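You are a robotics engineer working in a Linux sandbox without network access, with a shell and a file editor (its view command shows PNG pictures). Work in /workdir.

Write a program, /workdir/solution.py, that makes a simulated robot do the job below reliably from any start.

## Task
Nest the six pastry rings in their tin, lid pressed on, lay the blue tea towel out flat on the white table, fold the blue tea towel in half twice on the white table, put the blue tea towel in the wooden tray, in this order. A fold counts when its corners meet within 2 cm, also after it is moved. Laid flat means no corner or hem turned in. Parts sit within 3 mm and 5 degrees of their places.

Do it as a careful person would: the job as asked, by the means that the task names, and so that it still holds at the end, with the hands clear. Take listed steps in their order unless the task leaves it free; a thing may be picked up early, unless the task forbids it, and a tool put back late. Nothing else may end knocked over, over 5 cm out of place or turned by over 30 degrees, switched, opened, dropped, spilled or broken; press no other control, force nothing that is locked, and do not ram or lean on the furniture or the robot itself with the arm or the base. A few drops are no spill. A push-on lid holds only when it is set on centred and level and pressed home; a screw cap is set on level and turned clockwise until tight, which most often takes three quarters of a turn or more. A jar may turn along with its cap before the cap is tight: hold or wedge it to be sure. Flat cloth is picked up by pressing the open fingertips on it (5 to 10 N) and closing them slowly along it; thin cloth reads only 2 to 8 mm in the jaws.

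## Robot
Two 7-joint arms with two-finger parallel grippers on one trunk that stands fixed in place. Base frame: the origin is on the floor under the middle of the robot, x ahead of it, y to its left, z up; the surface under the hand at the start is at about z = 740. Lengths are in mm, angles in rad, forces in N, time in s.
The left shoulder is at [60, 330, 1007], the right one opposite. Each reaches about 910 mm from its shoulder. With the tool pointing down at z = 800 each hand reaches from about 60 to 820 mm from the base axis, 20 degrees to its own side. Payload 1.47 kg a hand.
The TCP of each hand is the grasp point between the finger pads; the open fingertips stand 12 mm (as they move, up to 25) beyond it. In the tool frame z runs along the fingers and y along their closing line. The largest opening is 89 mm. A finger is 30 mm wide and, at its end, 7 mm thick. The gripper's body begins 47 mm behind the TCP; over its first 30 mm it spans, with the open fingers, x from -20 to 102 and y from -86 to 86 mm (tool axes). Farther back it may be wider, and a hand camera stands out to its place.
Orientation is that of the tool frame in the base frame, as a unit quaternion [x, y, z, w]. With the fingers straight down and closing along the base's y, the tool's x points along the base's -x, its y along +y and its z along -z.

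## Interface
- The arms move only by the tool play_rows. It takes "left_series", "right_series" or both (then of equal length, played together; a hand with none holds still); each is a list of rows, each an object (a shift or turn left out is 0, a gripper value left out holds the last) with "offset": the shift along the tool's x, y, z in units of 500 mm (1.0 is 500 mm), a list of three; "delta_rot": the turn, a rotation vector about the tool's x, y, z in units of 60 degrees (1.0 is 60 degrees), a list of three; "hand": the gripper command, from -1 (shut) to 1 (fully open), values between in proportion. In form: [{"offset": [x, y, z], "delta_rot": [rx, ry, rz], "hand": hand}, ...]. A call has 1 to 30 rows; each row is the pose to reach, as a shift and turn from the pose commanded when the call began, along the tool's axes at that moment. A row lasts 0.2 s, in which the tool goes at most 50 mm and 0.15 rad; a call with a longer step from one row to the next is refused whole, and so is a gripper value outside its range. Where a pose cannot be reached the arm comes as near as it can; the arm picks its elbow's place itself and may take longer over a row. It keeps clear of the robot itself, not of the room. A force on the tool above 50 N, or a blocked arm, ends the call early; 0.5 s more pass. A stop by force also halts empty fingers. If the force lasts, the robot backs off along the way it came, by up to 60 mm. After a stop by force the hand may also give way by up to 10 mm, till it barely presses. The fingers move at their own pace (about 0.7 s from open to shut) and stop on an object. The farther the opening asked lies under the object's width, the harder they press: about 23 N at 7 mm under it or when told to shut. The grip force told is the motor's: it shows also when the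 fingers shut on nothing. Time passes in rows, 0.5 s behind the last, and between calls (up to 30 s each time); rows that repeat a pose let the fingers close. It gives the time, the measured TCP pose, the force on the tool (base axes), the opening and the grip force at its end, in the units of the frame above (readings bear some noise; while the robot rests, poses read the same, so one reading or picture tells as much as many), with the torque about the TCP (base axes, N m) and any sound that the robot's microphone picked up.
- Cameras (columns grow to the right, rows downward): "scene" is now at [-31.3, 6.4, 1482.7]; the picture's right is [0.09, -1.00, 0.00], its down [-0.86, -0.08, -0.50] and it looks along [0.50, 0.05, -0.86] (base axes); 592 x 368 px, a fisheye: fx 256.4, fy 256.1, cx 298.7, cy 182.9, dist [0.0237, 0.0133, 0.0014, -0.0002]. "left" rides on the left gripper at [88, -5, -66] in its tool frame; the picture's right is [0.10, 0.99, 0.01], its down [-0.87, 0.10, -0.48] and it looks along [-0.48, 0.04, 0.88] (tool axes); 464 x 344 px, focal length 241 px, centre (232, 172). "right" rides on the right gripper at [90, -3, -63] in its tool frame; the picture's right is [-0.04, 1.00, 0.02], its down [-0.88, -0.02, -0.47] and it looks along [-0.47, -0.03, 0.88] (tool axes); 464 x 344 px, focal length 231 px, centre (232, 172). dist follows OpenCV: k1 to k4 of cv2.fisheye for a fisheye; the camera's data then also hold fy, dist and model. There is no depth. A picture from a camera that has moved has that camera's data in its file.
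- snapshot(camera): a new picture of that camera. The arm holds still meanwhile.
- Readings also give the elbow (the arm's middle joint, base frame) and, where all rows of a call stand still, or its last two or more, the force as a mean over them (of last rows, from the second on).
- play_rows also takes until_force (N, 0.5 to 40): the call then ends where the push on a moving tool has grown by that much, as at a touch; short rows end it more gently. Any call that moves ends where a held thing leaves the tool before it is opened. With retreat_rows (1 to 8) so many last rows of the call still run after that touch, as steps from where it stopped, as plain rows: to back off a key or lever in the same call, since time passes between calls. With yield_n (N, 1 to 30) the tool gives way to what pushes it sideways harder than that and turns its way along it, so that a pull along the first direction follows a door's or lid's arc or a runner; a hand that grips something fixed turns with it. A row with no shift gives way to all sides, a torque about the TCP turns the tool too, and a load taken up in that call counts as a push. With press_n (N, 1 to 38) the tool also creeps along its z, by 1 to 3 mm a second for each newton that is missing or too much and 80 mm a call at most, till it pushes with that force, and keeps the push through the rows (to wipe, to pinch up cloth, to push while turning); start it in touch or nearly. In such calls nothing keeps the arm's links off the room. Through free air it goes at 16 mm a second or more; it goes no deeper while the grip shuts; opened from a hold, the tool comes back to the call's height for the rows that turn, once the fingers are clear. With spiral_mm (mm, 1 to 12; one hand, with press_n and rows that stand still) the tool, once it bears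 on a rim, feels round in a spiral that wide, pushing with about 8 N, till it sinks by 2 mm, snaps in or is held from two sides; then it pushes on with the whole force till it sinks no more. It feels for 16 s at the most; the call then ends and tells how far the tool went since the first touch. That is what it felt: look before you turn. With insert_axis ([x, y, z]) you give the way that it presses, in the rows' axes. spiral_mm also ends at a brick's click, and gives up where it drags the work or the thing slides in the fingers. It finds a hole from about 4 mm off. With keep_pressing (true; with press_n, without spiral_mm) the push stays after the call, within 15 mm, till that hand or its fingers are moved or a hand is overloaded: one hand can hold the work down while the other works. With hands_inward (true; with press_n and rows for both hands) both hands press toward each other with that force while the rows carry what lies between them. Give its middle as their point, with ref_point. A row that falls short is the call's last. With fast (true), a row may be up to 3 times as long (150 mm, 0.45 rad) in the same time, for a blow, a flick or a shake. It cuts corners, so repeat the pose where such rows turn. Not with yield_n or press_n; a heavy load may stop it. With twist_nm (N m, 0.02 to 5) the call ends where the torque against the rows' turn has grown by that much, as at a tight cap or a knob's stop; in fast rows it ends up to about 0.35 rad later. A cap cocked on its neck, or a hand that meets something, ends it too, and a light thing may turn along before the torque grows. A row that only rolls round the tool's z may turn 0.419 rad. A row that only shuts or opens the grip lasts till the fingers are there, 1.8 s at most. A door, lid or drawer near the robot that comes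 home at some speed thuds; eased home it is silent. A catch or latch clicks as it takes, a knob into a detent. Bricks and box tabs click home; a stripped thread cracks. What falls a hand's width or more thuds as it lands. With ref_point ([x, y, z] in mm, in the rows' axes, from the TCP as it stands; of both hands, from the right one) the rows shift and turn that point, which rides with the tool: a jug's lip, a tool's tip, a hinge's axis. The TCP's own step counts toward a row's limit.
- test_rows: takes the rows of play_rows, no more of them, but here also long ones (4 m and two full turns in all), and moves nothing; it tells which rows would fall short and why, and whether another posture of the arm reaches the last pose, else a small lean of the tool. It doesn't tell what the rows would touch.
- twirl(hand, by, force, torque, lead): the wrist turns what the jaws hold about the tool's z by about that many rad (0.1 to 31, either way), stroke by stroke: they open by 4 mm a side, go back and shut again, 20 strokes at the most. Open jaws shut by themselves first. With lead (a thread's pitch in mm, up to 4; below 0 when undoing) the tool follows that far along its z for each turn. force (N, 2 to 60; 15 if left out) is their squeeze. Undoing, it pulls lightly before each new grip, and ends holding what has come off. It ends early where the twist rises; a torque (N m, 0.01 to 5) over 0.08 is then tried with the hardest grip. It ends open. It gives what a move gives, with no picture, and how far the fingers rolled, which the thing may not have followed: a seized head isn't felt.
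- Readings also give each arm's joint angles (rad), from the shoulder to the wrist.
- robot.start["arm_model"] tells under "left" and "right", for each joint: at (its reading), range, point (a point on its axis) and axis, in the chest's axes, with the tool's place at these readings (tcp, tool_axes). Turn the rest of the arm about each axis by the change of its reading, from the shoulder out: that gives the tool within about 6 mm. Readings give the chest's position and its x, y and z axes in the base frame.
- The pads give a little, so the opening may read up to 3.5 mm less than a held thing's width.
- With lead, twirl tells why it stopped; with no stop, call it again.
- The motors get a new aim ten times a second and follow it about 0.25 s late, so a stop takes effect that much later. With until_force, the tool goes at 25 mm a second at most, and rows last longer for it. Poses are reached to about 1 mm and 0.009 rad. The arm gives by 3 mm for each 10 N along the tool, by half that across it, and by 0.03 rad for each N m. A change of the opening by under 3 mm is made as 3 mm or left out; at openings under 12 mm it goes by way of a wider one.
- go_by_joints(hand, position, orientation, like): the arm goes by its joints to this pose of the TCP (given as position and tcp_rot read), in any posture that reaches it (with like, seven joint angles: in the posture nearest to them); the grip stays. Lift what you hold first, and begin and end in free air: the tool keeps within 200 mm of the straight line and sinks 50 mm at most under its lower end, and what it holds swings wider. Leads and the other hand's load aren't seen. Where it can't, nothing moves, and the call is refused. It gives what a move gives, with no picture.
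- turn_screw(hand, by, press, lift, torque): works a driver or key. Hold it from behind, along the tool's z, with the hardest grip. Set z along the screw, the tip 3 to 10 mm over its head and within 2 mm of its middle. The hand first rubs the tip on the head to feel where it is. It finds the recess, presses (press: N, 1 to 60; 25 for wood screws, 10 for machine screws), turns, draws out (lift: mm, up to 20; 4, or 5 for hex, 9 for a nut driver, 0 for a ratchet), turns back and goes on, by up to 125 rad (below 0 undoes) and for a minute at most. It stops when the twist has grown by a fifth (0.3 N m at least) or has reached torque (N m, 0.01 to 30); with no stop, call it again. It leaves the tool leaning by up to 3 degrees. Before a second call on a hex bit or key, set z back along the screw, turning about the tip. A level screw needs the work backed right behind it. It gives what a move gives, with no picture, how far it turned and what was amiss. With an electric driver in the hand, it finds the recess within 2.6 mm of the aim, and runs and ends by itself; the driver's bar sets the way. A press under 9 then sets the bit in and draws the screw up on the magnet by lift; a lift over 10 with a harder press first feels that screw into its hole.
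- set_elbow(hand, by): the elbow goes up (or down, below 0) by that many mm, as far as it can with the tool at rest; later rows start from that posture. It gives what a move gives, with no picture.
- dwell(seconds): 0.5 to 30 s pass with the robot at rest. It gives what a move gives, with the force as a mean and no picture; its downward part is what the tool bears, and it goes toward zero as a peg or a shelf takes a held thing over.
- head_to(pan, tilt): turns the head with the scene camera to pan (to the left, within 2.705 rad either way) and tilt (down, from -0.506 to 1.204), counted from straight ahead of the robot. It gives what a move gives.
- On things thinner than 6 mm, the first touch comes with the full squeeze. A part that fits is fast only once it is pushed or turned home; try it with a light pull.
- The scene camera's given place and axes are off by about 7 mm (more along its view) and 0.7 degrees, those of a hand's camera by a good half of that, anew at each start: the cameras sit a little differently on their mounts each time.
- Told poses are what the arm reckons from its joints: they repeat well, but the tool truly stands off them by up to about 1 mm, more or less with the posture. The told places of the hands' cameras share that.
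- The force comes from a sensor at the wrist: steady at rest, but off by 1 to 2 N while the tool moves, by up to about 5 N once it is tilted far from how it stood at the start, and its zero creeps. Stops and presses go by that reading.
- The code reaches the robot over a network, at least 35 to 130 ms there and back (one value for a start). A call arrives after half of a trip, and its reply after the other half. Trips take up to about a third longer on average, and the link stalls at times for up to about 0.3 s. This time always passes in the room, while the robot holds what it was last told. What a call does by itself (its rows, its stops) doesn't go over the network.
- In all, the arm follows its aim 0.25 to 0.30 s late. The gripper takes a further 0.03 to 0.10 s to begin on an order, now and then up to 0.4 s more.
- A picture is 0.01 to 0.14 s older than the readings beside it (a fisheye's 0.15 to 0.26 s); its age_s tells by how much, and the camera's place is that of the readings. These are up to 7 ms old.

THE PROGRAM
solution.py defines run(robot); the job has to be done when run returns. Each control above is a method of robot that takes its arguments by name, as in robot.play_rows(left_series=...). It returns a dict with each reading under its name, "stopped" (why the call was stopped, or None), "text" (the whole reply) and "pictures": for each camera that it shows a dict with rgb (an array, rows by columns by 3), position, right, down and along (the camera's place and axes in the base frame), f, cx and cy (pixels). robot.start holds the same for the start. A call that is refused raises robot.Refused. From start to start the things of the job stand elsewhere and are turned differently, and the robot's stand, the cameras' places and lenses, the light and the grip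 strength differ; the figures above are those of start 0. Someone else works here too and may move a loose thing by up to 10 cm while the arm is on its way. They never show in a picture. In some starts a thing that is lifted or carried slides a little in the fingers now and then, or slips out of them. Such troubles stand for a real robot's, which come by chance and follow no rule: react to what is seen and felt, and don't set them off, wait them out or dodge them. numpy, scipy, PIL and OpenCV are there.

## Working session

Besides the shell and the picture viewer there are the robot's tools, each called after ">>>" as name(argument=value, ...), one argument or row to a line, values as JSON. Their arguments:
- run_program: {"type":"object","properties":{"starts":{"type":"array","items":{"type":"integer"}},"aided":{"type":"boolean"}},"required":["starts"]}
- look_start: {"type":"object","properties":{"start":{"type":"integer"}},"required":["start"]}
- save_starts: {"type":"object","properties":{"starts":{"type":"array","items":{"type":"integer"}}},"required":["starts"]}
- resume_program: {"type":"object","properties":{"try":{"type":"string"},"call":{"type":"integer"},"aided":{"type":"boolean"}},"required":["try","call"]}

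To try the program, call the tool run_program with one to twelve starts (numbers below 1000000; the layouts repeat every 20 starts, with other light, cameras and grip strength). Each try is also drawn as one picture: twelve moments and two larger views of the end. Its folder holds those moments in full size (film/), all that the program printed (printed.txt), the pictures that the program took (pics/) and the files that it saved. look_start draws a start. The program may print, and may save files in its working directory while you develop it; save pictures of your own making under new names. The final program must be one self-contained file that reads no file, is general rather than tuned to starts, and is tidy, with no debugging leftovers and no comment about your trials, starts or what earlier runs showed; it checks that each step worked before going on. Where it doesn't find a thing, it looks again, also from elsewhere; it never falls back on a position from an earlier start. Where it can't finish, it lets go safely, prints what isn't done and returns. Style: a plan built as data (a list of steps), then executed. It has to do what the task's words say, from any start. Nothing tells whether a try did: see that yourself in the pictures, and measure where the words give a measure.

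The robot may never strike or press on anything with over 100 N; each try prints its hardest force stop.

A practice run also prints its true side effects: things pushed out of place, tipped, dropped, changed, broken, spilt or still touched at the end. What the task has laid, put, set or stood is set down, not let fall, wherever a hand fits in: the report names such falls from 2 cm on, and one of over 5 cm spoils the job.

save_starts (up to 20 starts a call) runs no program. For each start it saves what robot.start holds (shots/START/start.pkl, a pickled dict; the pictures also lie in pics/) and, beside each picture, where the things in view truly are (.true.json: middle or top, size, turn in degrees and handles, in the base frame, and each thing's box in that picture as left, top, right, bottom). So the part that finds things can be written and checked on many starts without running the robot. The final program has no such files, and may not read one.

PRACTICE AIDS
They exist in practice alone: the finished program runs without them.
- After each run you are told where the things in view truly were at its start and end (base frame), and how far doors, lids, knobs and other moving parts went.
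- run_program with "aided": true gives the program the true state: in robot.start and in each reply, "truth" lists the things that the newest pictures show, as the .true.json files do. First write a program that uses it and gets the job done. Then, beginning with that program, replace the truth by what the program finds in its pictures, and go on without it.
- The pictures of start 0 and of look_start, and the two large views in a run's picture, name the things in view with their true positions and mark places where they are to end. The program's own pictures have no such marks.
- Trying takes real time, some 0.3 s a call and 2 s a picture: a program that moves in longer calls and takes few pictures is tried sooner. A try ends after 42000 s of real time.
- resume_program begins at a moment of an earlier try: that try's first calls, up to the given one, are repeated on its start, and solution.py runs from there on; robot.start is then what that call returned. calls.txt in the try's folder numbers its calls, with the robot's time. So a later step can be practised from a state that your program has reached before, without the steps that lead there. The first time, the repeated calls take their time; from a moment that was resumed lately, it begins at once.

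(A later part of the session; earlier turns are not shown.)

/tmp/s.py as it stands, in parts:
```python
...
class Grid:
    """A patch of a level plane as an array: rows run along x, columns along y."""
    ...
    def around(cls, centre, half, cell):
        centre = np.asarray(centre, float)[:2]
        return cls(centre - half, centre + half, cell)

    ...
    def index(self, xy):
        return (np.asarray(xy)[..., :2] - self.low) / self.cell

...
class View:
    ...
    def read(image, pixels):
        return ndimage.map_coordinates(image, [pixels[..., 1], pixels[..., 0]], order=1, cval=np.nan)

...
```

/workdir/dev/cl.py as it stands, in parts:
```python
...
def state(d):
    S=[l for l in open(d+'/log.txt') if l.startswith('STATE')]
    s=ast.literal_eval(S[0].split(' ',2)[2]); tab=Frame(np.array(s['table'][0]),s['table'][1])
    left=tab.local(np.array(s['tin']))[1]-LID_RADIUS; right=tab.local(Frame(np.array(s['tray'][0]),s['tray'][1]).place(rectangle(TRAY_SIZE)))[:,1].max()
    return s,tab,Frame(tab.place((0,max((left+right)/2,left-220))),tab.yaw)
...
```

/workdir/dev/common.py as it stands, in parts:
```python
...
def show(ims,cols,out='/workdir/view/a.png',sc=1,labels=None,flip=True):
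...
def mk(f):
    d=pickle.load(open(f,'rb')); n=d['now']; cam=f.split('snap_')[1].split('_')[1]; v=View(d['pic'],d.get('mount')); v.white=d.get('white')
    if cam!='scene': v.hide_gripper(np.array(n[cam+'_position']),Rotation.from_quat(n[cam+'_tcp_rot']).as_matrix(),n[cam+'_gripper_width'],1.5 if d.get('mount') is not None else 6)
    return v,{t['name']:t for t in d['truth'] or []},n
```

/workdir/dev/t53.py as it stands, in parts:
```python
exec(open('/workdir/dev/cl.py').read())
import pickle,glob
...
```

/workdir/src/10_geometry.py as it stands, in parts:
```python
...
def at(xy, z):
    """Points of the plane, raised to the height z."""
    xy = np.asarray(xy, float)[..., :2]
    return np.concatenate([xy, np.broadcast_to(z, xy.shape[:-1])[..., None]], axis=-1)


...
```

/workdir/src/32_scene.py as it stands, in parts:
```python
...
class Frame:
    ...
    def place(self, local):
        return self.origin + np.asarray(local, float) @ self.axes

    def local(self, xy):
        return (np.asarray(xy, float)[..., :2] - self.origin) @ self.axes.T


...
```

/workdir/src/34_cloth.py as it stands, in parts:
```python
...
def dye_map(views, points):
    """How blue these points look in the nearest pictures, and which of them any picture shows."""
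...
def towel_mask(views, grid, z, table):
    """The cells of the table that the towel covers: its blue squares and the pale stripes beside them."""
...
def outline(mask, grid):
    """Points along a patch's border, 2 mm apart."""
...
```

```bash
cd /workdir && sed -n 582,640p runs/110_start149/log.txt | cut -c1-330 | grep -v snap
```

```text
STEP fold the towel in half again call 352 min 24
  #353 play 2  t=602 real 0.8    ('l', [446.0, 41.7, 924.2], [0.3, 1.1, 0.3], 88.3) ('r', [422.9, -223.0, 923.2], [0.7, 0.2, -0.5], 88.3)
  #354 go_b 0 {'hand': 'left', 'position': [446.0, 41.7, 924.2]} t=604 real 1.2    ('l', [446.0, 41.8, 924.3], [0.2, 0.9, -0.1], 88.3)
< fit_sheet (array(564, 2), -0.09) -> Sheet([[231, -240], [465, -260], [495, 69], [260, 92]] blunt[8, 3, 2, 4] sides[234, 331, 235, 334] flaw8.3) TOWEL [[261, 93, 733], [232, -241, 733], [231, -241, 732], [260, 89, 732]] open 0.52
< sheet (., 1, 20) -> (Sheet([[233, -240], [465, -260], [495, 69], [263, 92]] blunt[8, 3, 2, 4] sides[232, 331, 232, 334] flaw8.3), (., .)) TOWEL [[261, 93, 733], [232, -241, 733], [231, -241, 732], [260, 89, 732]] open 0.52
  ! clearance 16 slack 260
  #357 play 7  t=606 real 3.9    ('l', [340.5, 51.0, 764.1], [-0.1, 1.1, 0.2], 39.7) ('r', [316.5, -217.4, 762.8], [0.8, 0.2, -0.2], 40.3)
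  ! clearance 16 slack 317
  #358 play 11 {'press_n': 4.5} t=609 real 19.2    ('l', [311.9, 43.6, 757.8], [1.5, 1.2, 4.6], 39.7) ('r', [289.5, -223.7, 758.2], [2.0, -0.2, 4.2], 40.3)
  ! clearance 14 slack 325
  #359 play 2  t=610 real 6.8    ('l', [311.0, 45.8, 815.4], [0.4, 0.8, 0.1], 39.7) ('r', [287.5, -224.4, 815.4], [0.4, 0.0, -0.5], 40.3)
< slide (., Frame([364.3, -84.8] -5.3), Frame([334.8, -91.9] -5.0), -35) -> None (39.70, 40.30)
  #360 play 5  t=612 real 1.4    ('l', [447.2, 42.3, 923.1], [0.1, 1.0, 0.2], 88.7) ('r', [423.5, -221.8, 924.9], [0.4, 0.1, -0.5], 88.7)
< fit_sheet (array(544, 2), -0.09) -> Sheet([[230, -249], [437, -268], [465, 64], [259, 81]] blunt[0, 4, 2, 1] sides[207, 334, 206, 332] flaw3.5) TOWEL [[238, 84, 718], [212, -248, 716], [213, -249, 714], [237, 80, 716]] open 0.5
< sheet (., 1, 20) -> (Sheet([[205, -247], [437, -268], [465, 64], [233, 84]] blunt[0, 4, 2, 1] sides[232, 334, 232, 332] flaw3.5), (., .)) TOWEL [[238, 84, 718], [212, -248, 716], [213, -249, 714], [237, 80, 716]] open 0.5
< slide_to_edge (., 1) -> [[205.1, -247.5], [437.1, -268.8], [465.2, 64.3], [233.0, 84.0]] TOWEL [[238, 84, 718], [212, -248, 716], [213, -249, 714], [237, 80, 716]] open 0.5
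  #363 play 19  t=617 real 3.4    ('l', [519.4, -98.9, 904.2], [0.5, 0.9, 0.1], 88.7) ('r', [229.1, -72.5, 904.8], [0.3, -0.2, -0.5], 88.7)
  #364 set_ 0 {'hand': 'right', 'by': 200} t=618 real 1.3  REACH bow: [-42.9, -364.9, 1284.0]
right hand out of reach, approached as far as the arm can: row 1
chest position: [0.1, 0.1, 1007.3]
chest axes: [[1.0, 0.0, 0.0], [0.0, 1.0, 0.0], [0.0, 0.0, 1.0]]
head pan, tilt: [0.0, 0.899]  ('r', [229.4, -72.7, 904.6], [0.6, 0.0, -0.1], 88.7)
  #365 play 6  t=620 real 1.8    ('l', [465.7, 63.7, 853.7], [0.3, 1.2, 0.2], 88.7) ('r', [231.6, 84.2, 852.8], [0.5, -0.3, -0.4], 88.7)
  #366 play 9  t=623 real 1.9    ('r', [240.1, 73.4, 778.9], [0.4, -0.4, 0.1], 88.7)
  #367 set_ 0 {'hand': 'right', 'by': 200} t=624 real 0.7  REACH bow: [184.1, -117.0, 1173.9]
right hand out of reach, approached as far as the arm can: row 1
chest position: [-0.0, 0.1, 1007.3]
chest axes: [[1.0, 0.0, 0.0], [0.0, 1.0, 0.0], [0.0, 0.0, 1.0]]
head pan, tilt: [0.0, 0.899]  ('r', [240.2, 73.7, 779.9], [0.3, -0.2, 0.0], 88.7)
  #368 play 9 {'until_force': 5} t=626 real 1.8    ('r', [240.3, 72.9, 734.2], [0.4, -0.4, 0.0], 88.7)
  #369 play 13  t=629 real 12.5    ('r', [236.4, 23.0, 778.3], [0.2, -0.2, -0.1], 88.7)
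  #370 play 8  t=632 real 13.9    ('r', [239.7, 62.7, 757.1], [-0.1, -1.3, 3.2], 2.8)
< clasp (., right, [233.0, 84.0], 1) -> [241.2, 83.3] (88.70, 2.80)
  #371 play 4  t=633 real 10.3    ('r', [238.1, 44.6, 773.4], [0.6, -0.2, -0.1], 2.8)
  #372 play 5  t=634 real 10.5    ('l', [452.7, 52.0, 756.9], [0.4, 1.3, 0.2], 45.6)
  ! clearance 21 slack 222
  #373 play 14 {'press_n': 7} t=638 real 28.9    ('l', [439.8, 40.2, 756.4], [0.5, 2.0, 6.2], 2.5)
  ! clearance 24 slack 221
  #374 play 1  t=639 real 6.3    ('l', [437.8, 40.7, 775.3], [0.0, 0.9, -0.2], 2.5)
< scoop (., {left:Tip([465.2, 64.3] to-140 a1.57)}, 1.50, 46, 1.50) -> None (2.50, 2.80)
  #375 play 30  t=646 real 52.1    ('l', [395.8, 16.8, 1089.8], [0.2, 1.1, -0.3], 2.5) ('r', [357.3, -175.7, 1091.2], [0.4, -0.2, -0.5], 2.8)
  #376 play 1  t=647 real 5.0    ('l', [384.1, 17.2, 1089.7], [0.1, 1.2, -0.5], 2.5) ('r', [366.7, -182.7, 1090.7], [0.3, -0.1, -0.6], 2.8)
  #377 play 28  t=654 real 47.9    ('l', [577.0, -2.4, 879.2], [-0.1, 0.9, 0.1], 2.5) ('r', [560.7, -199.3, 882.4], [0.3, -0.2, -0.5], 2.8)
< lying_end (.) -> Frame([295.8, -195.5] -23.3) TOWEL [[560, -198, 893], [328, -196, 745], [324, -196, 748], [559, -204, 887]] open 0.39
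  #380 play 11  t=657 real 19.0    ('l', [498.0, -53.4, 865.1], [0.0, 1.1, 0.4], 2.5) ('r', [426.8, -244.8, 866.6], [0.4, 0.3, -0.4], 2.8)
STUCK the towel's end did not come to lie on the table
  #383 play 12  t=660 real 21.1    ('l', [431.4, 9.2, 1185.2], [0.3, 0.0, -0.3], 2.5) ('r', [359.6, -179.4, 1185.2], [1.1, 0.9, -0.6], 2.8)
  #384 play 15  t=664 real 25.1    ('l', [657.5, -17.8, 819.7], [-0.2, 0.4, -0.3], 2.5) ('r', [588.6, -201.7, 821.1], [0.5, 0.0, -0.2], 2.8)
  ! clearance 24 slack 18
  #385 play 1  t=665 real 6.3    ('l', [657.7, -17.4, 820.7], [0.1, 1.2, 0.3], 49.6) ('r', [588.5, -201.7, 821.4], [0.3, -0.2, -0.2], 49.6)
  ! clearance 25 slack 15
```

```bash
cd /workdir && ls runs/110_start149 | head -20; ls runs/110_start149 | grep -E "snap_(37|38)"; cat pm.py 2>/dev/null || cat dev/pm.py
```

```text
calls.txt
corners.txt
film
film.png
log.txt
pics
printed.txt
snap_001_scene_.pkl
snap_002_scene_find_tray.pkl
snap_003_right_find_tray.pkl
snap_004_left_calibrate.pkl
snap_005_right_calibrate.pkl
snap_006_left_.pkl
snap_007_right_.pkl
snap_008_left_.pkl
snap_009_right_.pkl
snap_010_left_.pkl
snap_011_right_.pkl
snap_012_left_.pkl
snap_013_right_.pkl
import sys, cv2, numpy as np, pickle
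# usage: pm.py out scale cols pkl-files...
out,sc,cols=sys.argv[1],float(sys.argv[2]),int(sys.argv[3])
ims=[]
for f in sys.argv[4:]:
    im=pickle.load(open(f,'rb'))['pic']['rgb'][:,:,::-1]; im=cv2.resize(im,None,fx=sc,fy=sc,interpolation=cv2.INTER_CUBIC if sc>1 else cv2.INTER_AREA)
    cv2.putText(im,f.split('/')[-1][5:-4],(4,14),0,0.45,(0,255,255),1); ims.append(im)
H=max(i.shape[0] for i in ims);W=max(i.shape[1] for i in ims)
ims=[cv2.copyMakeBorder(i,0,H-i.shape[0],0,W-i.shape[1],0) for i in ims]
while len(ims)%cols: ims.append(np.zeros_like(ims[0]))
cv2.imwrite(out,np.vstack([np.hstack(ims[j:j+cols]) for j in range(0,len(ims),cols)]))
```

```bash
cd /workdir && ls runs/110_start149 | grep -E "lying|fold_again"; f=$(ls runs/110_start149/snap_*lying* 2>/dev/null); echo $f; python3 $(ls pm.py dev/pm.py 2>/dev/null | head -1) /tmp/a.png 1.3 2 $f
```

```text
snap_091_left_lying_end.pkl
snap_092_right_lying_end.pkl
snap_093_left_lying_end.pkl
snap_094_right_lying_end.pkl
runs/110_start149/snap_091_left_lying_end.pkl runs/110_start149/snap_092_right_lying_end.pkl runs/110_start149/snap_093_left_lying_end.pkl runs/110_start149/snap_094_right_lying_end.pkl
```

View /tmp/a.png

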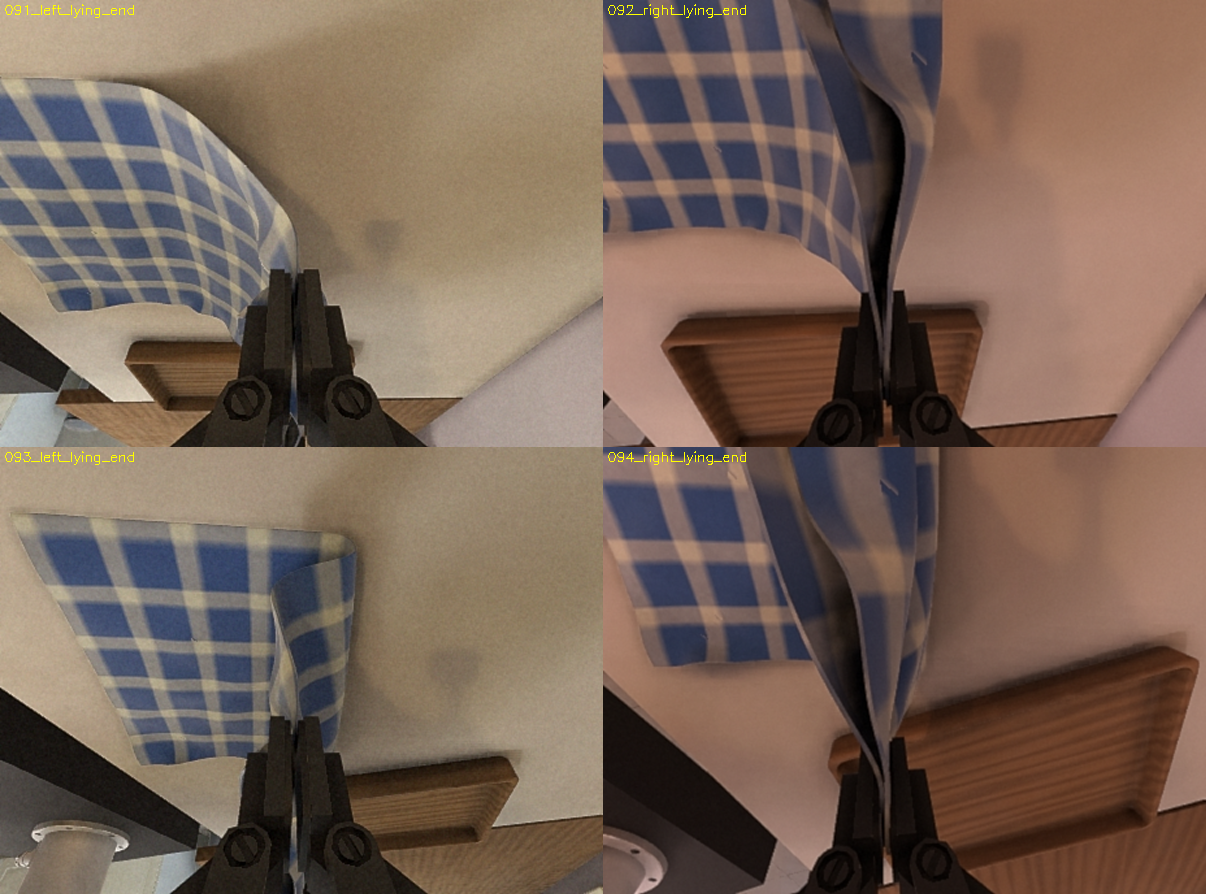

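```bash
cd /workdir && cat src/34_cloth.py src/20_view.py && cat dev/common.py && grep -h "^< lying_end" runs/110_*/log.txt runs/108_*/log.txt | cut -c1-140
```

```text
# ---------------------------------------------------------------- the towel in pictures


@dataclass
class Tip:
    """A place where the towel's outline comes to a point."""
    place: np.ndarray
    inward: np.ndarray
    angle: float

    @property
    def square(self):
        return abs(self.angle - np.pi / 2) < 0.4


@dataclass
class Sheet:
    """A four-sided outline: its corners, counter-clockwise from the near right one, how blunt they are, and its worst flaw."""
    corners: np.ndarray
    blunt: np.ndarray
    flaw: float

    @property
    def sides(self):
        return np.linalg.norm(self.corners - np.roll(self.corners, -1, axis=0), axis=1)

    @property
    def frame(self):
        return Frame(self.corners.mean(axis=0), bearing([-1, 1, 1, -1] @ self.corners))

    def tip(self, index):
        corner = self.corners[index]
        return Tip(corner, unit(unit(self.corners[index - 1] - corner) + unit(self.corners[index - 3] - corner)), np.pi / 2)

    def measures(self, length, width, slack):
        """Whether it is a clean rectangle of this length ahead and this width across."""
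        return self.flaw < slack + 5 and np.abs(self.sides - [length, width] * 2).max() < slack


def grown(mask, by, grid):
    return ndimage.distance_transform_edt(~mask) * grid.cell <= by


def dye_map(views, points):
    """How blue these points look in the nearest pictures, and which of them any picture shows."""
    dye, seen = 0.0, 0.0
    for view in views:
        red, blue = view.tints()
        values, in_view = view.sample(points, (blue - red) * (blue > -0.12) * (view.rgb[..., 0] < 240))
        weight = in_view / np.linalg.norm(points - view.position, axis=-1) ** 8
        dye, seen = dye + values * weight, seen + weight
    return dye / (seen + 1e-60), seen > 0


def blue_squares(dye, grid):
    """The largest group of the towel's squares."""
    squares = dye > max(0.3, 0.55 * np.percentile(dye, 99.8))
    squares = ndimage.binary_opening(squares, iterations=int(np.ceil(1.4 / grid.cell)))
    return squares & largest_patch(grown(squares, 15, grid))


def towel_mask(views, grid, z, table):
    """The cells of the table that the towel covers: its blue squares and the pale stripes beside them."""
    dye, seen = dye_map(views, at(grid.xy, z))
    seen &= table.local(grid.xy)[..., 0] > 0
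    squares = blue_squares(dye * seen, grid)
    if squares.sum() * grid.cell ** 2 < 600:
        raise Stuck("the towel is not in sight")
    near = grown(squares, 16, grid) & seen
    around = grown(near, 25, grid) & ~near & seen
    total, weight = (cv2.GaussianBlur(around * layer, (0, 0), 12 / grid.cell) for layer in (dye.clip(-0.04, 0.16), 1.0))
    mask = near & (dye > 0.075 + total / (weight + 1e-4))
    return largest_patch(ndimage.binary_fill_holes(~grown(~grown(mask, 14, grid), 14, grid)))


def hanging_dye(view, top, sideways, grid):
    """How blue an upright plane looks; the grid runs sideways and down from a point."""
    return dye_map([view], top + grid.xy @ [at(sideways, 0), (0, 0, -1)])[0]


def outline(mask, grid):
    """Points along a patch's border, 2 mm apart."""
    contours, _ = cv2.findContours(mask.astype(np.uint8), cv2.RETR_EXTERNAL, cv2.CHAIN_APPROX_NONE)
    points = ndimage.gaussian_filter1d(grid.place(max(contours, key=len)[:, 0, ::-1]), 1.5, axis=0, mode="wrap")
    points = np.vstack([points, points[:1]])
    run = np.r_[0, np.cumsum(np.linalg.norm(np.diff(points, axis=0), axis=1))]
    return np.stack([np.interp(np.arange(0, run[-1], 2.0), run, axis) for axis in points.T], axis=-1)


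def tip_at(border, index):
    """The tip at a point of the border; where straight edges meet there, it is their crossing."""
    sides = [border[(index + way * np.arange(8, 36)) % len(border)] for way in (1, -1)]
    middles = [side.mean(axis=0) for side in sides]
    ways = [unit(np.linspace(-1, 1, len(side)) @ side) for side in sides]
    angle = float(np.arccos(np.clip(ways[0] @ ways[1], -1, 1)))
    runs = np.linalg.lstsq(np.transpose([ways[0], -ways[1]]), middles[1] - middles[0], rcond=None)[0]
    crossing = middles[0] + runs[0] * ways[0]
    if abs(angle - np.pi / 2) < 0.35 and distance(crossing, border[index]) < 13:
        return Tip(crossing, unit(ways[0] + ways[1]), angle)
    return Tip(border[index], unit(np.mean(middles, axis=0) - border[index]), angle)


def find_tips(border):
    """The border's outward points."""
    chord = np.roll(border, -15, axis=0) - np.roll(border, 15, axis=0)
    out = border - np.roll(border, 15, axis=0)
    sense = np.sign(cv2.contourArea(border.astype(np.float32), oriented=True))
    bulge = sense * (out[:, 0] * chord[:, 1] - out[:, 1] * chord[:, 0]) / (np.linalg.norm(chord, axis=1) + 1e-9)
    peaks = (bulge > 10) & (bulge == ndimage.maximum_filter1d(bulge, 25, mode="wrap"))
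    return [tip_at(border, index) for index in np.flatnonzero(peaks)]


def farthest_tip(border, direction):
    return tip_at(border, int(np.argmax(border @ direction)))


def corner_likeness(views, tip, z):
    """How well the outline and the squares at a tip match those of an open corner, up to 1."""
    grid = Grid.around(tip.place, 90, 1.5)
    dye, _ = dye_map(views, at(grid.xy, z))
    patch = Grid((-18, -18), (54, 54), 3.0).xy.reshape(-1, 2)
    patch = patch[patch.sum(axis=1) < 75]
    bands = [np.where((patch * TOWEL_ROWS / TOWEL_LENGTH + start) % 1 < STRIPE, 0.3, 1.0) * (patch > 0) for start in (0, STRIPE)]
    models = [first[:, 0] * second[:, 1] for first in bands for second in bands]
    places = Grid.around(tip.place, 12, 3.0).xy.reshape(-1, 1, 2)
    seen = np.vstack([grid.sample(dye, Frame(places, bearing(tip.inward) - np.pi / 4 + swing).place(patch))
                      for swing in np.linspace(-0.5, 0.5, 9)])
    return float(np.nan_to_num(1 - cdist(models, seen, "correlation")).max())


def edge_middles(views, corners, z):
    """The middles of the flat towel's left and right edges, counted off on its rows of squares."""
    starts, ways = corners[[3, 0]], corners[[2, 1]] - corners[[3, 0]]
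    run = (np.arange(20 * TOWEL_ROWS) + 0.5) / (20 * TOWEL_ROWS)
    dye, _ = dye_map(views, at(np.linspace(*(starts[:, None] + run[:, None] * ways[:, None]), 64), z))
    first_square = (1 - STRIPE) / 2 * np.sign(dye[:, 1:5].mean() - dye[:, -5:-1].mean())
    wave = np.exp(2j * np.pi * (TOWEL_ROWS * run - first_square)) * (np.abs(run - 0.5) < 2 / TOWEL_ROWS)
    ahead = np.angle([strip.mean(axis=0) @ wave for strip in (dye[2:10], dye[-10:-2])]) / (2 * np.pi * TOWEL_ROWS)
    return starts + (0.5 + ahead[:, None]) * ways


def fit_sheet(border, yaw):
    """The four straight sides that fit a border, as seen looking along this yaw."""
    turned = yaw + wrap(np.radians(cv2.minAreaRect(border.astype(np.float32))[2]) - yaw, np.pi / 2)
    normals, offsets = [], []
    for outward in turned + np.pi / 2 * np.arange(-2, 2):
        side = Frame(np.zeros(2), outward)
        out, along = side.local(border).T
        fitted = chosen = (out > out.max() - 45) & (np.abs(along - along.mean()) < 0.44 * np.ptp(along))
        if chosen.sum() < 10:
            raise Stuck("the towel does not have four sides")
        for _ in range(4):
            slope, offset = np.polyfit(along[fitted], out[fitted], 1)
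            off = np.abs(out - slope * along - offset)
            fitted = chosen & (off <= np.percentile(off[chosen], 75))
        normals.append(side.place((1.0, -slope)))
        offsets.append(offset)
    corners = np.array([np.linalg.solve([normals[i], normals[i - 3]], [offsets[i], offsets[i - 3]]) for i in range(4)])
    off = np.abs(border @ np.transpose(normals) - offsets).min(axis=1)
    blunt = np.linalg.norm(border - corners[:, None], axis=-1).min(axis=1)
    return Sheet(corners, blunt, float(max(off.max(), blunt.max())))


# ---------------------------------------------------------------- pictures


class View:
    """A picture with its camera; `error` is the mount's shift and turn in the camera's axes."""

    def __init__(self, picture, error=None):
        self.picture = picture
        self.rgb = picture["rgb"].astype(np.float32)
        self.usable = np.ones(self.rgb.shape[:2], np.float32)
        self.white = None
        self.correct(np.zeros(6) if error is None else error)

    def correct(self, error):
        told = np.array([self.picture[axis] for axis in ("right", "down", "along")], float)
        self.position = np.asarray(self.picture["position"], float) + error[:3] @ told
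        self.axes = turn(error[3:]) @ told

    def project(self, points):
        picture = self.picture
        x, y, z = np.moveaxis((points - self.position) @ self.axes.T, -1, 0)
        if picture.get("model") == "fisheye":
            off_axis = np.hypot(x, y) + 1e-9
            angle = np.arctan2(off_axis, z)
            scale = angle * np.polyval([*picture["dist"][::-1], 1.0], angle ** 2) / off_axis
        else:
            scale = 1.0 / np.maximum(z, 1.0)
        return np.stack([picture["cx"] + picture["f"] * scale * x,
                         picture["cy"] + picture.get("fy", picture["f"]) * scale * y], axis=-1)

    def rays(self, pixels):
        picture = self.picture
        focal = [picture["f"], picture.get("fy", picture["f"])]
        flat = (np.asarray(pixels, float) - [picture["cx"], picture["cy"]]) / focal
        if picture.get("model") == "fisheye":
            angle = bent = np.linalg.norm(flat, axis=-1, keepdims=True) + 1e-9
            for _ in range(6):
                angle = bent / np.polyval([*picture["dist"][::-1], 1.0], angle ** 2)
            flat = flat * np.tan(np.minimum(angle, 1.5)) / bent
        rays = at(flat, 1.0) @ self.axes
        return rays / np.linalg.norm(rays, axis=-1, keepdims=True)

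    def on_plane(self, pixels, z):
        rays = self.rays(pixels)
        return self.position[:2] + rays[..., :2] * (z - self.position[2]) / rays[..., 2:]

    def sample(self, points, image=None):
        """Colours at a two-dimensional array of points, and which of them are in plain view."""
        pixels = self.project(points).astype(np.float32)
        values = cv2.remap(self.rgb if image is None else image, pixels, None, cv2.INTER_CUBIC,
                           borderMode=cv2.BORDER_REPLICATE)
        return values, cv2.remap(self.usable, pixels, None, cv2.INTER_LINEAR) > 0.99

    def tints(self):
        """Images of redness and blueness against green, both zero for the table's own colour."""
        white = table_white(self) if self.white is None else self.white
        logs = np.log(cv2.GaussianBlur(self.rgb, (0, 0), 0.7) / white + 0.08).astype(np.float32)
        return logs[..., 0] - logs[..., 1], logs[..., 2] - logs[..., 1]

    def hide_gripper(self, tcp, axes, opening, margin):
        inner, tip = opening / 2, fingertip(opening)
        boxes = [((-15, 15), (inner, inner + 8), (-40, tip)),
                 ((-16, 16), (inner, inner + 13), (-40, tip - 11)),
                 ((-20, 20), (inner, inner + 36), (-70, tip - 50)),
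                 ((-20, 22), (0, 86), (-70, -44))]
        for xs, ys, zs in boxes:
            spans = [(low - margin, high + margin) for low, high in (xs, ys, zs)]
            corners = np.stack(np.meshgrid(*spans), axis=-1).reshape(-1, 3)
            for side in (1, -1):
                pixels = self.project(tcp + (corners * [1, side, 1]) @ axes.T)
                cv2.fillConvexPoly(self.usable, cv2.convexHull(pixels.astype(np.int32)), 0)


def brightness(colours):
    return np.log(np.maximum(colours.mean(axis=-1), 0) + 25.0)


def table_white(view):
    """The table's colour: that of the picture's bright, even parts."""
    light = ndimage.gaussian_filter(brightness(view.rgb), 1.5)
    even = (ndimage.maximum_filter(light, 15) - ndimage.minimum_filter(light, 15) < 0.1) & (view.usable > 0)
    even &= light > np.percentile(light, 40)
    return np.median(view.rgb[even if even.sum() > 200 else light >= np.percentile(light, 90)], axis=0)


def largest_patch(mask):
    labels, count = ndimage.label(mask)
    return labels == 1 + np.bincount(labels.ravel())[1:].argmax() if count else mask


import sys,glob,pickle,json,time
for _f in sorted(glob.glob('/workdir/src/*.py')): exec(compile(open(_f).read(),_f,'exec'))
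def shot(i):
    s=pickle.load(open(f'/workdir/shots/{i}/start.pkl','rb')); th={}
    for c in ('scene','left','right'):
        for t in json.load(open(f'/workdir/shots/{i}/pics/000_{c}.true.json'))['things']: th[t['name']]=t
    return s,th
def load(f):
    d=pickle.load(open(f,'rb')); return d['pic'],{t['name']:t for t in d['truth'] or []},d['now']
def show(ims,cols,out='/workdir/view/a.png',sc=1,labels=None,flip=True):
    o=[]
    for k,im in enumerate(ims):
        im=np.clip(im,0,255).astype(np.uint8)
        if im.ndim==2: im=np.dstack([im]*3)
        if flip: im=im[::-1,::-1]
        im=cv2.resize(np.ascontiguousarray(im[:,:,::-1]),None,fx=sc,fy=sc,interpolation=cv2.INTER_AREA if sc<1 else cv2.INTER_CUBIC)
        if labels is not None: cv2.putText(im,str(labels[k]),(4,14),0,0.45,(0,255,255),1)
        o.append(im)
    H=max(i.shape[0] for i in o);W=max(i.shape[1] for i in o)
    o=[cv2.copyMakeBorder(i,0,H-i.shape[0],0,W-i.shape[1],0) for i in o]
    while len(o)%cols: o.append(np.zeros_like(o[0]))
    cv2.imwrite(out,np.vstack([np.hstack(o[j:j+cols]) for j in range(0,len(o),cols)]))
def alltruth(d):
    t={}
    for f in sorted(glob.glob(d+'/snap*.pkl'))[:13][::-1]: t.update(load(f)[1])
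    return t
def mk(f):
    d=pickle.load(open(f,'rb')); n=d['now']; cam=f.split('snap_')[1].split('_')[1]; v=View(d['pic'],d.get('mount')); v.white=d.get('white')
    if cam!='scene': v.hide_gripper(np.array(n[cam+'_position']),Rotation.from_quat(n[cam+'_tcp_rot']).as_matrix(),n[cam+'_gripper_width'],1.5 if d.get('mount') is not None else 6)
    return v,{t['name']:t for t in d['truth'] or []},n
< lying_end (.) -> Frame([396.0, -193.3] 1.6) TOWEL [[628, -165, 891], [397, -191, 740], [395, -190, 741], [627, -168, 890]] open 0.38
< lying_end (.) -> Frame([392.6, -193.5] 1.2) TOWEL [[534, -180, 876], [395, -191, 740], [394, -190, 741], [533, -183, 875]] open 0.28
< lying_end (.) -> Frame([364.8, -131.9] -26.0) TOWEL [[386, -155, 739], [616, -154, 897], [615, -154, 900], [391, -151, 748]] open 0.37
< lying_end (.) -> Frame([349.2, -142.0] -20.6) TOWEL [[352, -144, 739], [494, -186, 883], [493, -185, 886], [357, -142, 748]] open 0.29
< lying_end (.) -> Frame([409.0, -219.8] 5.2) TOWEL [[638, -176, 904], [416, -222, 748], [407, -219, 747], [638, -183, 900]] open 0.38
< lying_end (.) -> Frame([403.8, -220.8] 4.3) TOWEL [[548, -197, 890], [414, -223, 748], [406, -219, 746], [548, -203, 886]] open 0.28
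< lying_end (.) -> Frame([483.2, -244.2] 10.6) TOWEL [[679, -239, 903], [448, -238, 748], [440, -236, 748], [678, -242, 898]] open 0.38
< lying_end (.) -> Frame([454.1, -238.9] 3.7) TOWEL [[620, -212, 888], [459, -239, 748], [451, -238, 748], [620, -215, 883]] open 0.29
< lying_end (.) -> Frame([436.6, -234.1] 4.7) TOWEL [[660, -195, 897], [438, -235, 740], [435, -236, 742], [660, -200, 893]] open 0.37
< lying_end (.) -> Frame([436.1, -234.8] 5.5) TOWEL [[575, -209, 882], [437, -235, 740], [435, -236, 742], [575, -215, 878]] open 0.29
< lying_end (.) -> Frame([461.5, -126.0] 3.5) TOWEL [[694, -81, 900], [472, -117, 752], [466, -130, 736], [695, -72, 894]] open 0.37
< lying_end (.) -> Frame([453.1, -127.2] 0.9) TOWEL [[598, -112, 885], [460, -117, 752], [454, -130, 736], [599, -104, 878]] open 0.29
< lying_end (.) -> Frame([295.8, -195.5] -23.3) TOWEL [[560, -198, 893], [328, -196, 745], [324, -196, 748], [559, -204, 887]] open 0.39
< lying_end (.) -> Frame([404.8, -191.6] 7.0) TOWEL [[627, -118, 893], [415, -191, 759], [403, -188, 758], [627, -150, 911]] open 0.37
< lying_end (.) -> Frame([399.2, -192.4] 5.3) TOWEL [[543, -142, 877], [412, -192, 758], [401, -188, 757], [544, -173, 895]] open 0.29
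< lying_end (.) -> Frame([400.5, -214.9] -8.7) TOWEL [[417, -219, 739], [643, -199, 898], [644, -190, 911], [428, -225, 742]] open 0.39
< lying_end (.) -> Frame([400.5, -221.4] -6.1) TOWEL [[405, -218, 739], [538, -226, 880], [541, -218, 893], [414, -224, 742]] open 0.28
< lying_end (.) -> Frame([362.4, -145.0] 12.5) TOWEL [[577, -94, 897], [373, -142, 748], [357, -139, 742], [577, -92, 873]] open 0.38
< lying_end (.) -> Frame([359.4, -144.3] 11.0) TOWEL [[498, -115, 883], [373, -142, 748], [357, -139, 742], [497, -113, 859]] open 0.28
< lying_end (.) -> Frame([275.3, -132.4] -15.5) TOWEL [[531, -131, 899], [300, -143, 742], [292, -136, 745], [530, -132, 894]] open 0.38
< lying_end (.) -> Frame([277.2, -140.3] -10.0) TOWEL [[416, -163, 885], [283, -141, 741], [275, -133, 744], [414, -164, 880]] open 0.28
< lying_end (.) -> Frame([327.6, -316.4] -18.2) TOWEL [[578, -326, 910], [360, -315, 760], [350, -322, 765], [578, -318, 889]] open 0.37
< lying_end (.) -> Frame([328.7, -320.1] -13.7) TOWEL [[463, -346, 896], [345, -312, 760], [334, -318, 765], [465, -338, 874]] open 0.28
< lying_end (.) -> Frame([432.2, -257.9] -2.9) TOWEL [[664, -265, 901], [432, -258, 742], [427, -262, 740], [665, -264, 896]] open 0.39
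< lying_end (.) -> Frame([427.6, -258.3] -3.8) TOWEL [[569, -253, 886], [433, -259, 742], [428, -263, 740], [570, -252, 882]] open 0.28
< lying_end (.) -> Frame([372.9, -149.7] -3.9) TOWEL [[605, -137, 911], [372, -150, 749], [369, -147, 750], [604, -135, 890]] open 0.38
< lying_end (.) -> Frame([369.0, -151.8] -2.4) TOWEL [[510, -143, 896], [370, -150, 750], [367, -147, 750], [509, -142, 875]] open 0.29
< lying_end (.) -> Frame([319.7, -106.6] -15.3) TOWEL [[574, -86, 906], [361, -126, 752], [342, -122, 751], [571, -65, 877]] open 0.38
< lying_end (.) -> Frame([330.6, -125.6] -0.6) TOWEL [[454, -132, 891], [354, -127, 752], [335, -122, 751], [458, -111, 862]] open 0.28
< lying_end (.) -> Frame([381.4, -218.9] 3.9) TOWEL [[614, -182, 905], [386, -220, 751], [376, -216, 751], [615, -192, 898]] open 0.39
< lying_end (.) -> Frame([373.7, -219.5] 1.4) TOWEL [[516, -191, 889], [385, -220, 751], [376, -216, 750], [516, -202, 883]] open 0.29
< lying_end (.) -> Frame([340.6, -99.4] -26.5) TOWEL [[597, -99, 896], [376, -122, 741], [368, -119, 741], [596, -105, 893]] open 0.38
< lying_end (.) -> Frame([322.6, -112.5] -19.4) TOWEL [[470, -149, 881], [332, -115, 741], [325, -109, 741], [467, -153, 878]] open 0.29
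< lying_end (.) -> Frame([362.2, -108.4] 4.8) TOWEL [[599, -69, 905], [373, -110, 745], [359, -103, 745], [598, -73, 900]] open 0.38
< lying_end (.) -> Frame([357.7, -109.7] 4.0) TOWEL [[497, -91, 890], [372, -110, 745], [358, -103, 745], [497, -95, 885]] open 0.29
< lying_end (.) -> Frame([448.5, -111.5] -12.0) TOWEL [[686, -69, 904], [471, -127, 740], [465, -124, 740], [686, -78, 900]] open 0.37
< lying_end (.) -> Frame([435.1, -123.8] -6.6) TOWEL [[587, -119, 888], [442, -127, 740], [437, -122, 740], [584, -127, 884]] open 0.29
< lying_end (.) -> Frame([321.5, -217.0] 2.3) TOWEL [[549, -181, 916], [333, -216, 758], [327, -214, 759], [548, -186, 911]] open 0.37
< lying_end (.) -> Frame([320.0, -219.2] 2.2) TOWEL [[459, -201, 901], [331, -216, 757], [325, -214, 759], [458, -206, 896]] open 0.28
```

```bash
cd /workdir && cat > dev/t60.py <<'E'
exec(open('/workdir/dev/cl.py').read())
ims=[];lab=[]
for d in sys.argv[1:]:
    s,tab,lane=state(d); F=sorted(glob.glob(d+'/snap*lying*'))
    for k in range(0,len(F),2):
        views=[mk(x)[0] for x in F[k:k+2]]; g=Grid.around(lane.place((100,0)),220,1.0)
        dye,seen=dye_map(views,at(g.xy,s['z']+3)); m=towel_mask(views,g,s['z']+3,tab); b=outline(m,g)
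        im=np.dstack([np.clip(dye*200+40,0,255)*seen]*3).astype(np.uint8)
        for p in g.index(b).astype(int): im[p[0],p[1]]=(255,0,0)
        ims.append(im); lab.append(d[5:]+' %d'%k); print(d,k,lane.local(b).min(axis=0).round(),lane.local(b).max(axis=0).round())
show(ims,4,sc=0.7,labels=lab)
E
python3 dev/t60.py runs/110_start149 runs/110_start142 runs/110_start161 runs/110_start143
```

```text
runs/110_start149 0 [  75. -193.] [329. 122.]
runs/110_start149 2 [  41. -214.] [289. 112.]
runs/110_start142 0 [  94. -122.] [324. 127.]
runs/110_start142 2 [  62. -192.] [298. 117.]
runs/110_start161 0 [  84. -174.] [329. 120.]
runs/110_start161 2 [  75. -172.] [268. 110.]
runs/110_start143 0 [  90. -129.] [322. 123.]
runs/110_start143 2 [  85. -161.] [278. 121.]
```

View /workdir/view/a.png

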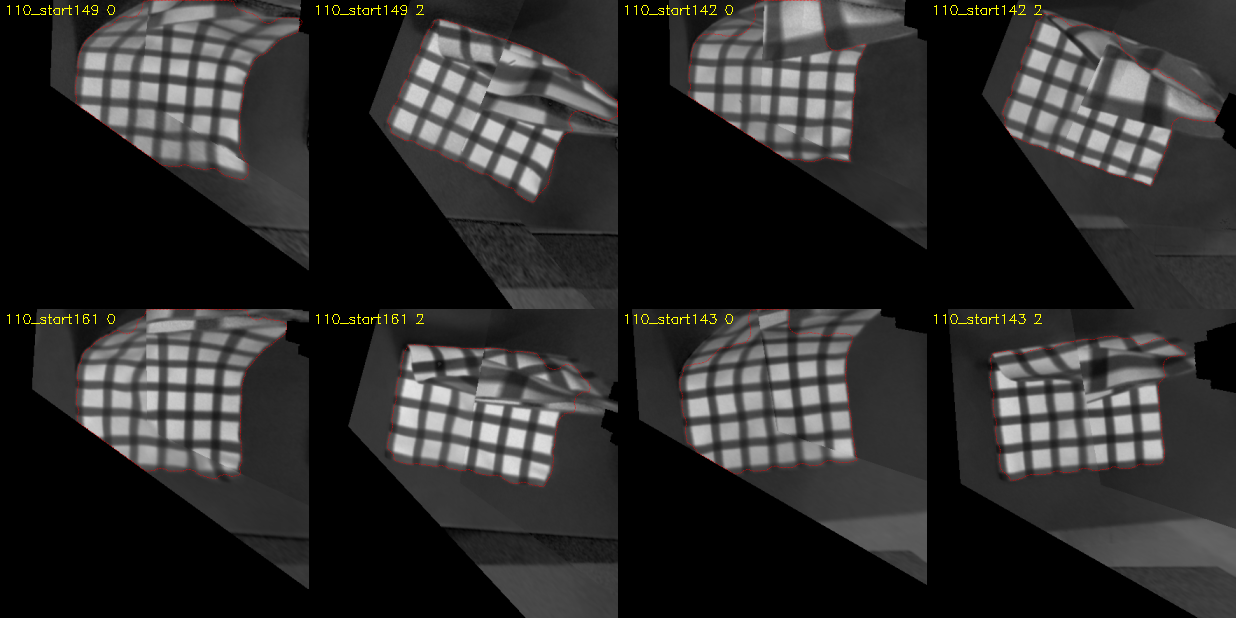

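```bash
cd /workdir && T37=$(ls t37.py dev/t37.py 2>/dev/null | head -1); cat $T37; python3 $T37 runs/108_* runs/102_* | cut -c1-200
```

```text
import re,ast,os
exec(open('/workdir/dev/common.py').read())
A=[]
for d in sys.argv[1:]:
    L=open(d+'/log.txt').read().split('\n'); S=[l for l in L if l.startswith('STATE')]
    if not S: continue
    s=ast.literal_eval(S[0].split(' ',2)[2]); tab=Frame(np.array(s['table'][0]),s['table'][1]); order=None
    f=lambda v:'(%d,%d|%d)'%tuple(np.round(v))
    for i,l in enumerate(L):
        m=re.search(r'TOWEL (\[\[.*\]\])',l)
        if m: c=np.array(ast.literal_eval(m.group(1)),float); c=np.c_[tab.local(c),c[:,2]-s['z']]
        if ' snap ' in l: sn=int(l.split()[2])
        if l.startswith('  #'): cn=l.split()[0]
        if l.startswith('< sheet (., 0)'):
            k=np.argsort(c[:,0]); near=k[:2][np.argsort(c[k[:2],1])]; far=k[2:][np.argsort(c[k[2:],1])]; order=[far[0],near[0],near[1],far[1]]  # bottom..top after two folds
            flat='skew %d z%s'%(distance(c[near[0],:2],c[far[1],:2])-distance(c[near[1],:2],c[far[0],:2]),c[order,2].astype(int).tolist())
        if l.startswith('< clasp'): cl=l.split(', ')[-1][:3]
        if l.startswith('< scoop'): sc=l.split('(')[-1][:3]
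        if l.startswith('< fold (.)') or l.startswith('< slide_to_edge (., 1') or l.startswith('< slide_to_edge (.)'):
            q=c[order]; o='R%s L%s'%(f(q[1]-q[0]),f(q[2]-q[3]))
            if 'fold' in l: first=o
            else: slid=o+cn
        if l.startswith('< fold_again'):
            q=c[order]-np.r_[c[order[0],:2],0]; print(d[5:8]+'_'+d[14:]+':%d'%(sn+2),cn,flat,'| f1',first,'| slid',slid,'| grips',cl,sc,'| f2',*[f(p) for p in q],'gap',int(cdist(q,q).max())); A.append(d[5:8]+'_'+d[14:]+':%d'%(sn+2))
open('/tmp/f2.txt','w').write(' '.join(A))
108_130:125 #507 skew -9 z[0, 0, 5, 15] | f1 R(1,4|2) L(2,1|7) | slid R(0,4|3) L(-15,3|11)#477 | grips 3.2 3.2 | f2 (0,0|4) (5,-1|2) (-3,5|11) (13,17|4) gap 21
108_132:95 #386 skew 12 z[0, 6, 1, 2] | f1 R(-1,-8|4) L(-1,-9|3) | slid R(-3,-8|6) L(-6,-10|6)#359 | grips 2.8 2.5 | f2 (0,0|2) (-3,-2|0) (-1,10|9) (-12,9|2) gap 15
108_133:88 #333 skew 0 z[0, 0, 0, 11] | f1 R(-2,1|0) L(1,4|7) | slid R(-2,2|-1) L(-11,7|6)#305 | grips 3.6 2.4 | f2 (0,0|2) (3,-4|0) (3,1|13) (3,-1|7) gap 13
108_135:125 #525 skew -6 z[7, 0, 3, 15] | f1 R(-1,7|1) L(0,5|6) | slid R(-3,8|0) L(-24,17|12)#492 | grips 3.6 2.9 | f2 (0,0|5) (17,-8|7) (-1,-2|9) (18,23|4) gap 32
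108_136:100 #403 skew 0 z[0, 0, 0, 0] | f1 R(0,3|1) L(-1,3|3) | slid R(-1,3|0) L(-1,5|1)#375 | grips 3.2 2.8 | f2 (0,0|2) (9,-6|2) (2,6|11) (7,-1|14) gap 15
108_137:80 #291 skew 2 z[5, 1, 4, 1] | f1 R(-1,3|1) L(1,3|2) | slid R(-2,4|0) L(1,3|2)#264 | grips 2.8 2.4 | f2 (0,0|8) (5,-6|5) (3,3|13) (-1,3|12) gap 12
108_138:81 #302 skew 2 z[0, 2, 7, 0] | f1 R(-2,4|0) L(3,2|5) | slid R(-3,4|2) L(1,4|2)#271 | grips 3.2 2.9 | f2 (0,0|1) (13,-9|1) (4,-3|18) (2,-5|12) gap 20
108_140:99 #409 skew 0 z[0, 0, 4, 9] | f1 R(0,0|2) L(1,4|18) | slid R(-1,1|2) L(-11,6|12)#382 | grips 3.2 2.9 | f2 (0,0|5) (4,-5|5) (-1,9|18) (-2,7|5) gap 20
108_148:82 #325 skew 3 z[1, 1, 5, 1] | f1 R(-3,4|1) L(2,3|1) | slid R(-3,5|-2) L(2,4|3)#293 | grips 2.7 2.7 | f2 (0,0|1) (6,-3|1) (-3,-1|12) (-4,-2|11) gap 14
102_118:86 #342 skew 3 z[0, 3, 0, 0] | f1 R(-9,-7|4) L(-3,2|4) | slid R(-9,-8|0) L(-3,5|3)#300 | grips 2.3 3.2 | f2 (0,0|1) (22,-45|1) (-5,-35|1) (11,-29|1) gap 50
102_119:83 #325 skew 8 z[0, 0, 0, 0] | f1 R(-1,-1|2) L(2,1|0) | slid R(-2,0|1) L(2,1|1)#287 | grips 3.2 2.3 | f2 (0,0|1) (12,-15|7) (4,-5|9) (10,-7|8) gap 20
102_120:92 #359 skew -1 z[4, 7, 6, 0] | f1 R(1,3|10) L(-1,3|7) | slid R(-10,4|13) L(-4,3|3)#323 | grips 2.8 2.4 | f2 (0,0|5) (8,-7|0) (6,-3|16) (6,-4|9) gap 16
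102_120:171 #720 skew 16 z[12, 0, 2, 0] | f1 R(0,-6|1) L(1,-10|0) | slid R(-7,-7|3) L(-1,-9|4)#682 | grips 2.4 3.2 | f2 (0,0|11) (2,-8|7) (4,5|11) (5,-4|13) gap 13
102_121:90 #389 skew -12 z[1, 10, 2, 1] | f1 R(5,12|14) L(-3,6|4) | slid R(36,6|18) L(-3,7|2)#324 | grips 2.2 2.2 | f2 (0,0|6) (10,-2|3) (8,-2|13) (8,-2|11) gap 11
102_122:82 #322 skew 2 z[3, 0, 4, 0] | f1 R(1,2|2) L(3,-1|7) | slid R(-1,2|2) L(1,1|3)#284 | grips 2.8 2.5 | f2 (0,0|4) (6,-5|0) (3,2|14) (0,-1|11) gap 15
102_124:129 #534 skew 5 z[13, 7, 1, 0] | f1 R(1,-2|11) L(1,-4|7) | slid R(-6,-4|12) L(-1,-5|3)#497 | grips 3.1 2.0 | f2 (0,0|2) (2,-8|1) (4,-7|8) (3,-9|6) gap 10
102_125:83 #346 skew 6 z[1, 3, 6, 1] | f1 R(0,-3|3) L(-3,-2|1) | slid R(-4,-1|4) L(-2,-2|-1)#309 | grips 4.4 2.1 | f2 (0,0|1) (8,-12|1) (16,-18|7) (30,-15|5) gap 33
102_126:114 #514 skew 7 z[1, 3, 12, 10] | f1 R(1,-2|6) L(2,-7|13) | slid R(-4,-3|9) L(-10,-7|26)#478 | grips 3.1 2.1 | f2 (0,0|5) (8,-15|1) (5,-17|15) (3,-20|1) gap 20
102_127:145 #551 skew -14 z[6, 10, 0, 9] | f1 R(6,6|11) L(-1,0|3) | slid R(-5,6|16) L(-8,3|5)#515 | grips 2.7 2.1 | f2 (0,0|10) (14,-21|0) (15,-20|2) (26,-19|5) gap 32
102_128:85 #350 skew 2 z[9, 1, 1, 1] | f1 R(-2,-1|1) L(0,4|2) | slid R(-8,0|3) L(-1,5|1)#310 | grips 2.9 2.1 | f2 (0,0|4) (10,-10|1) (6,-4|6) (10,0|5) gap 14
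102_129:117 #496 skew -10 z[13, 5, 1, 21] | f1 R(-1,8|10) L(3,9|0) | slid R(-3,5|13) L(-2,8|2)#453 | grips 2.8 2.3 | f2 (0,0|4) (15,-8|1) (2,-1|5) (6,-3|5) gap 16
```

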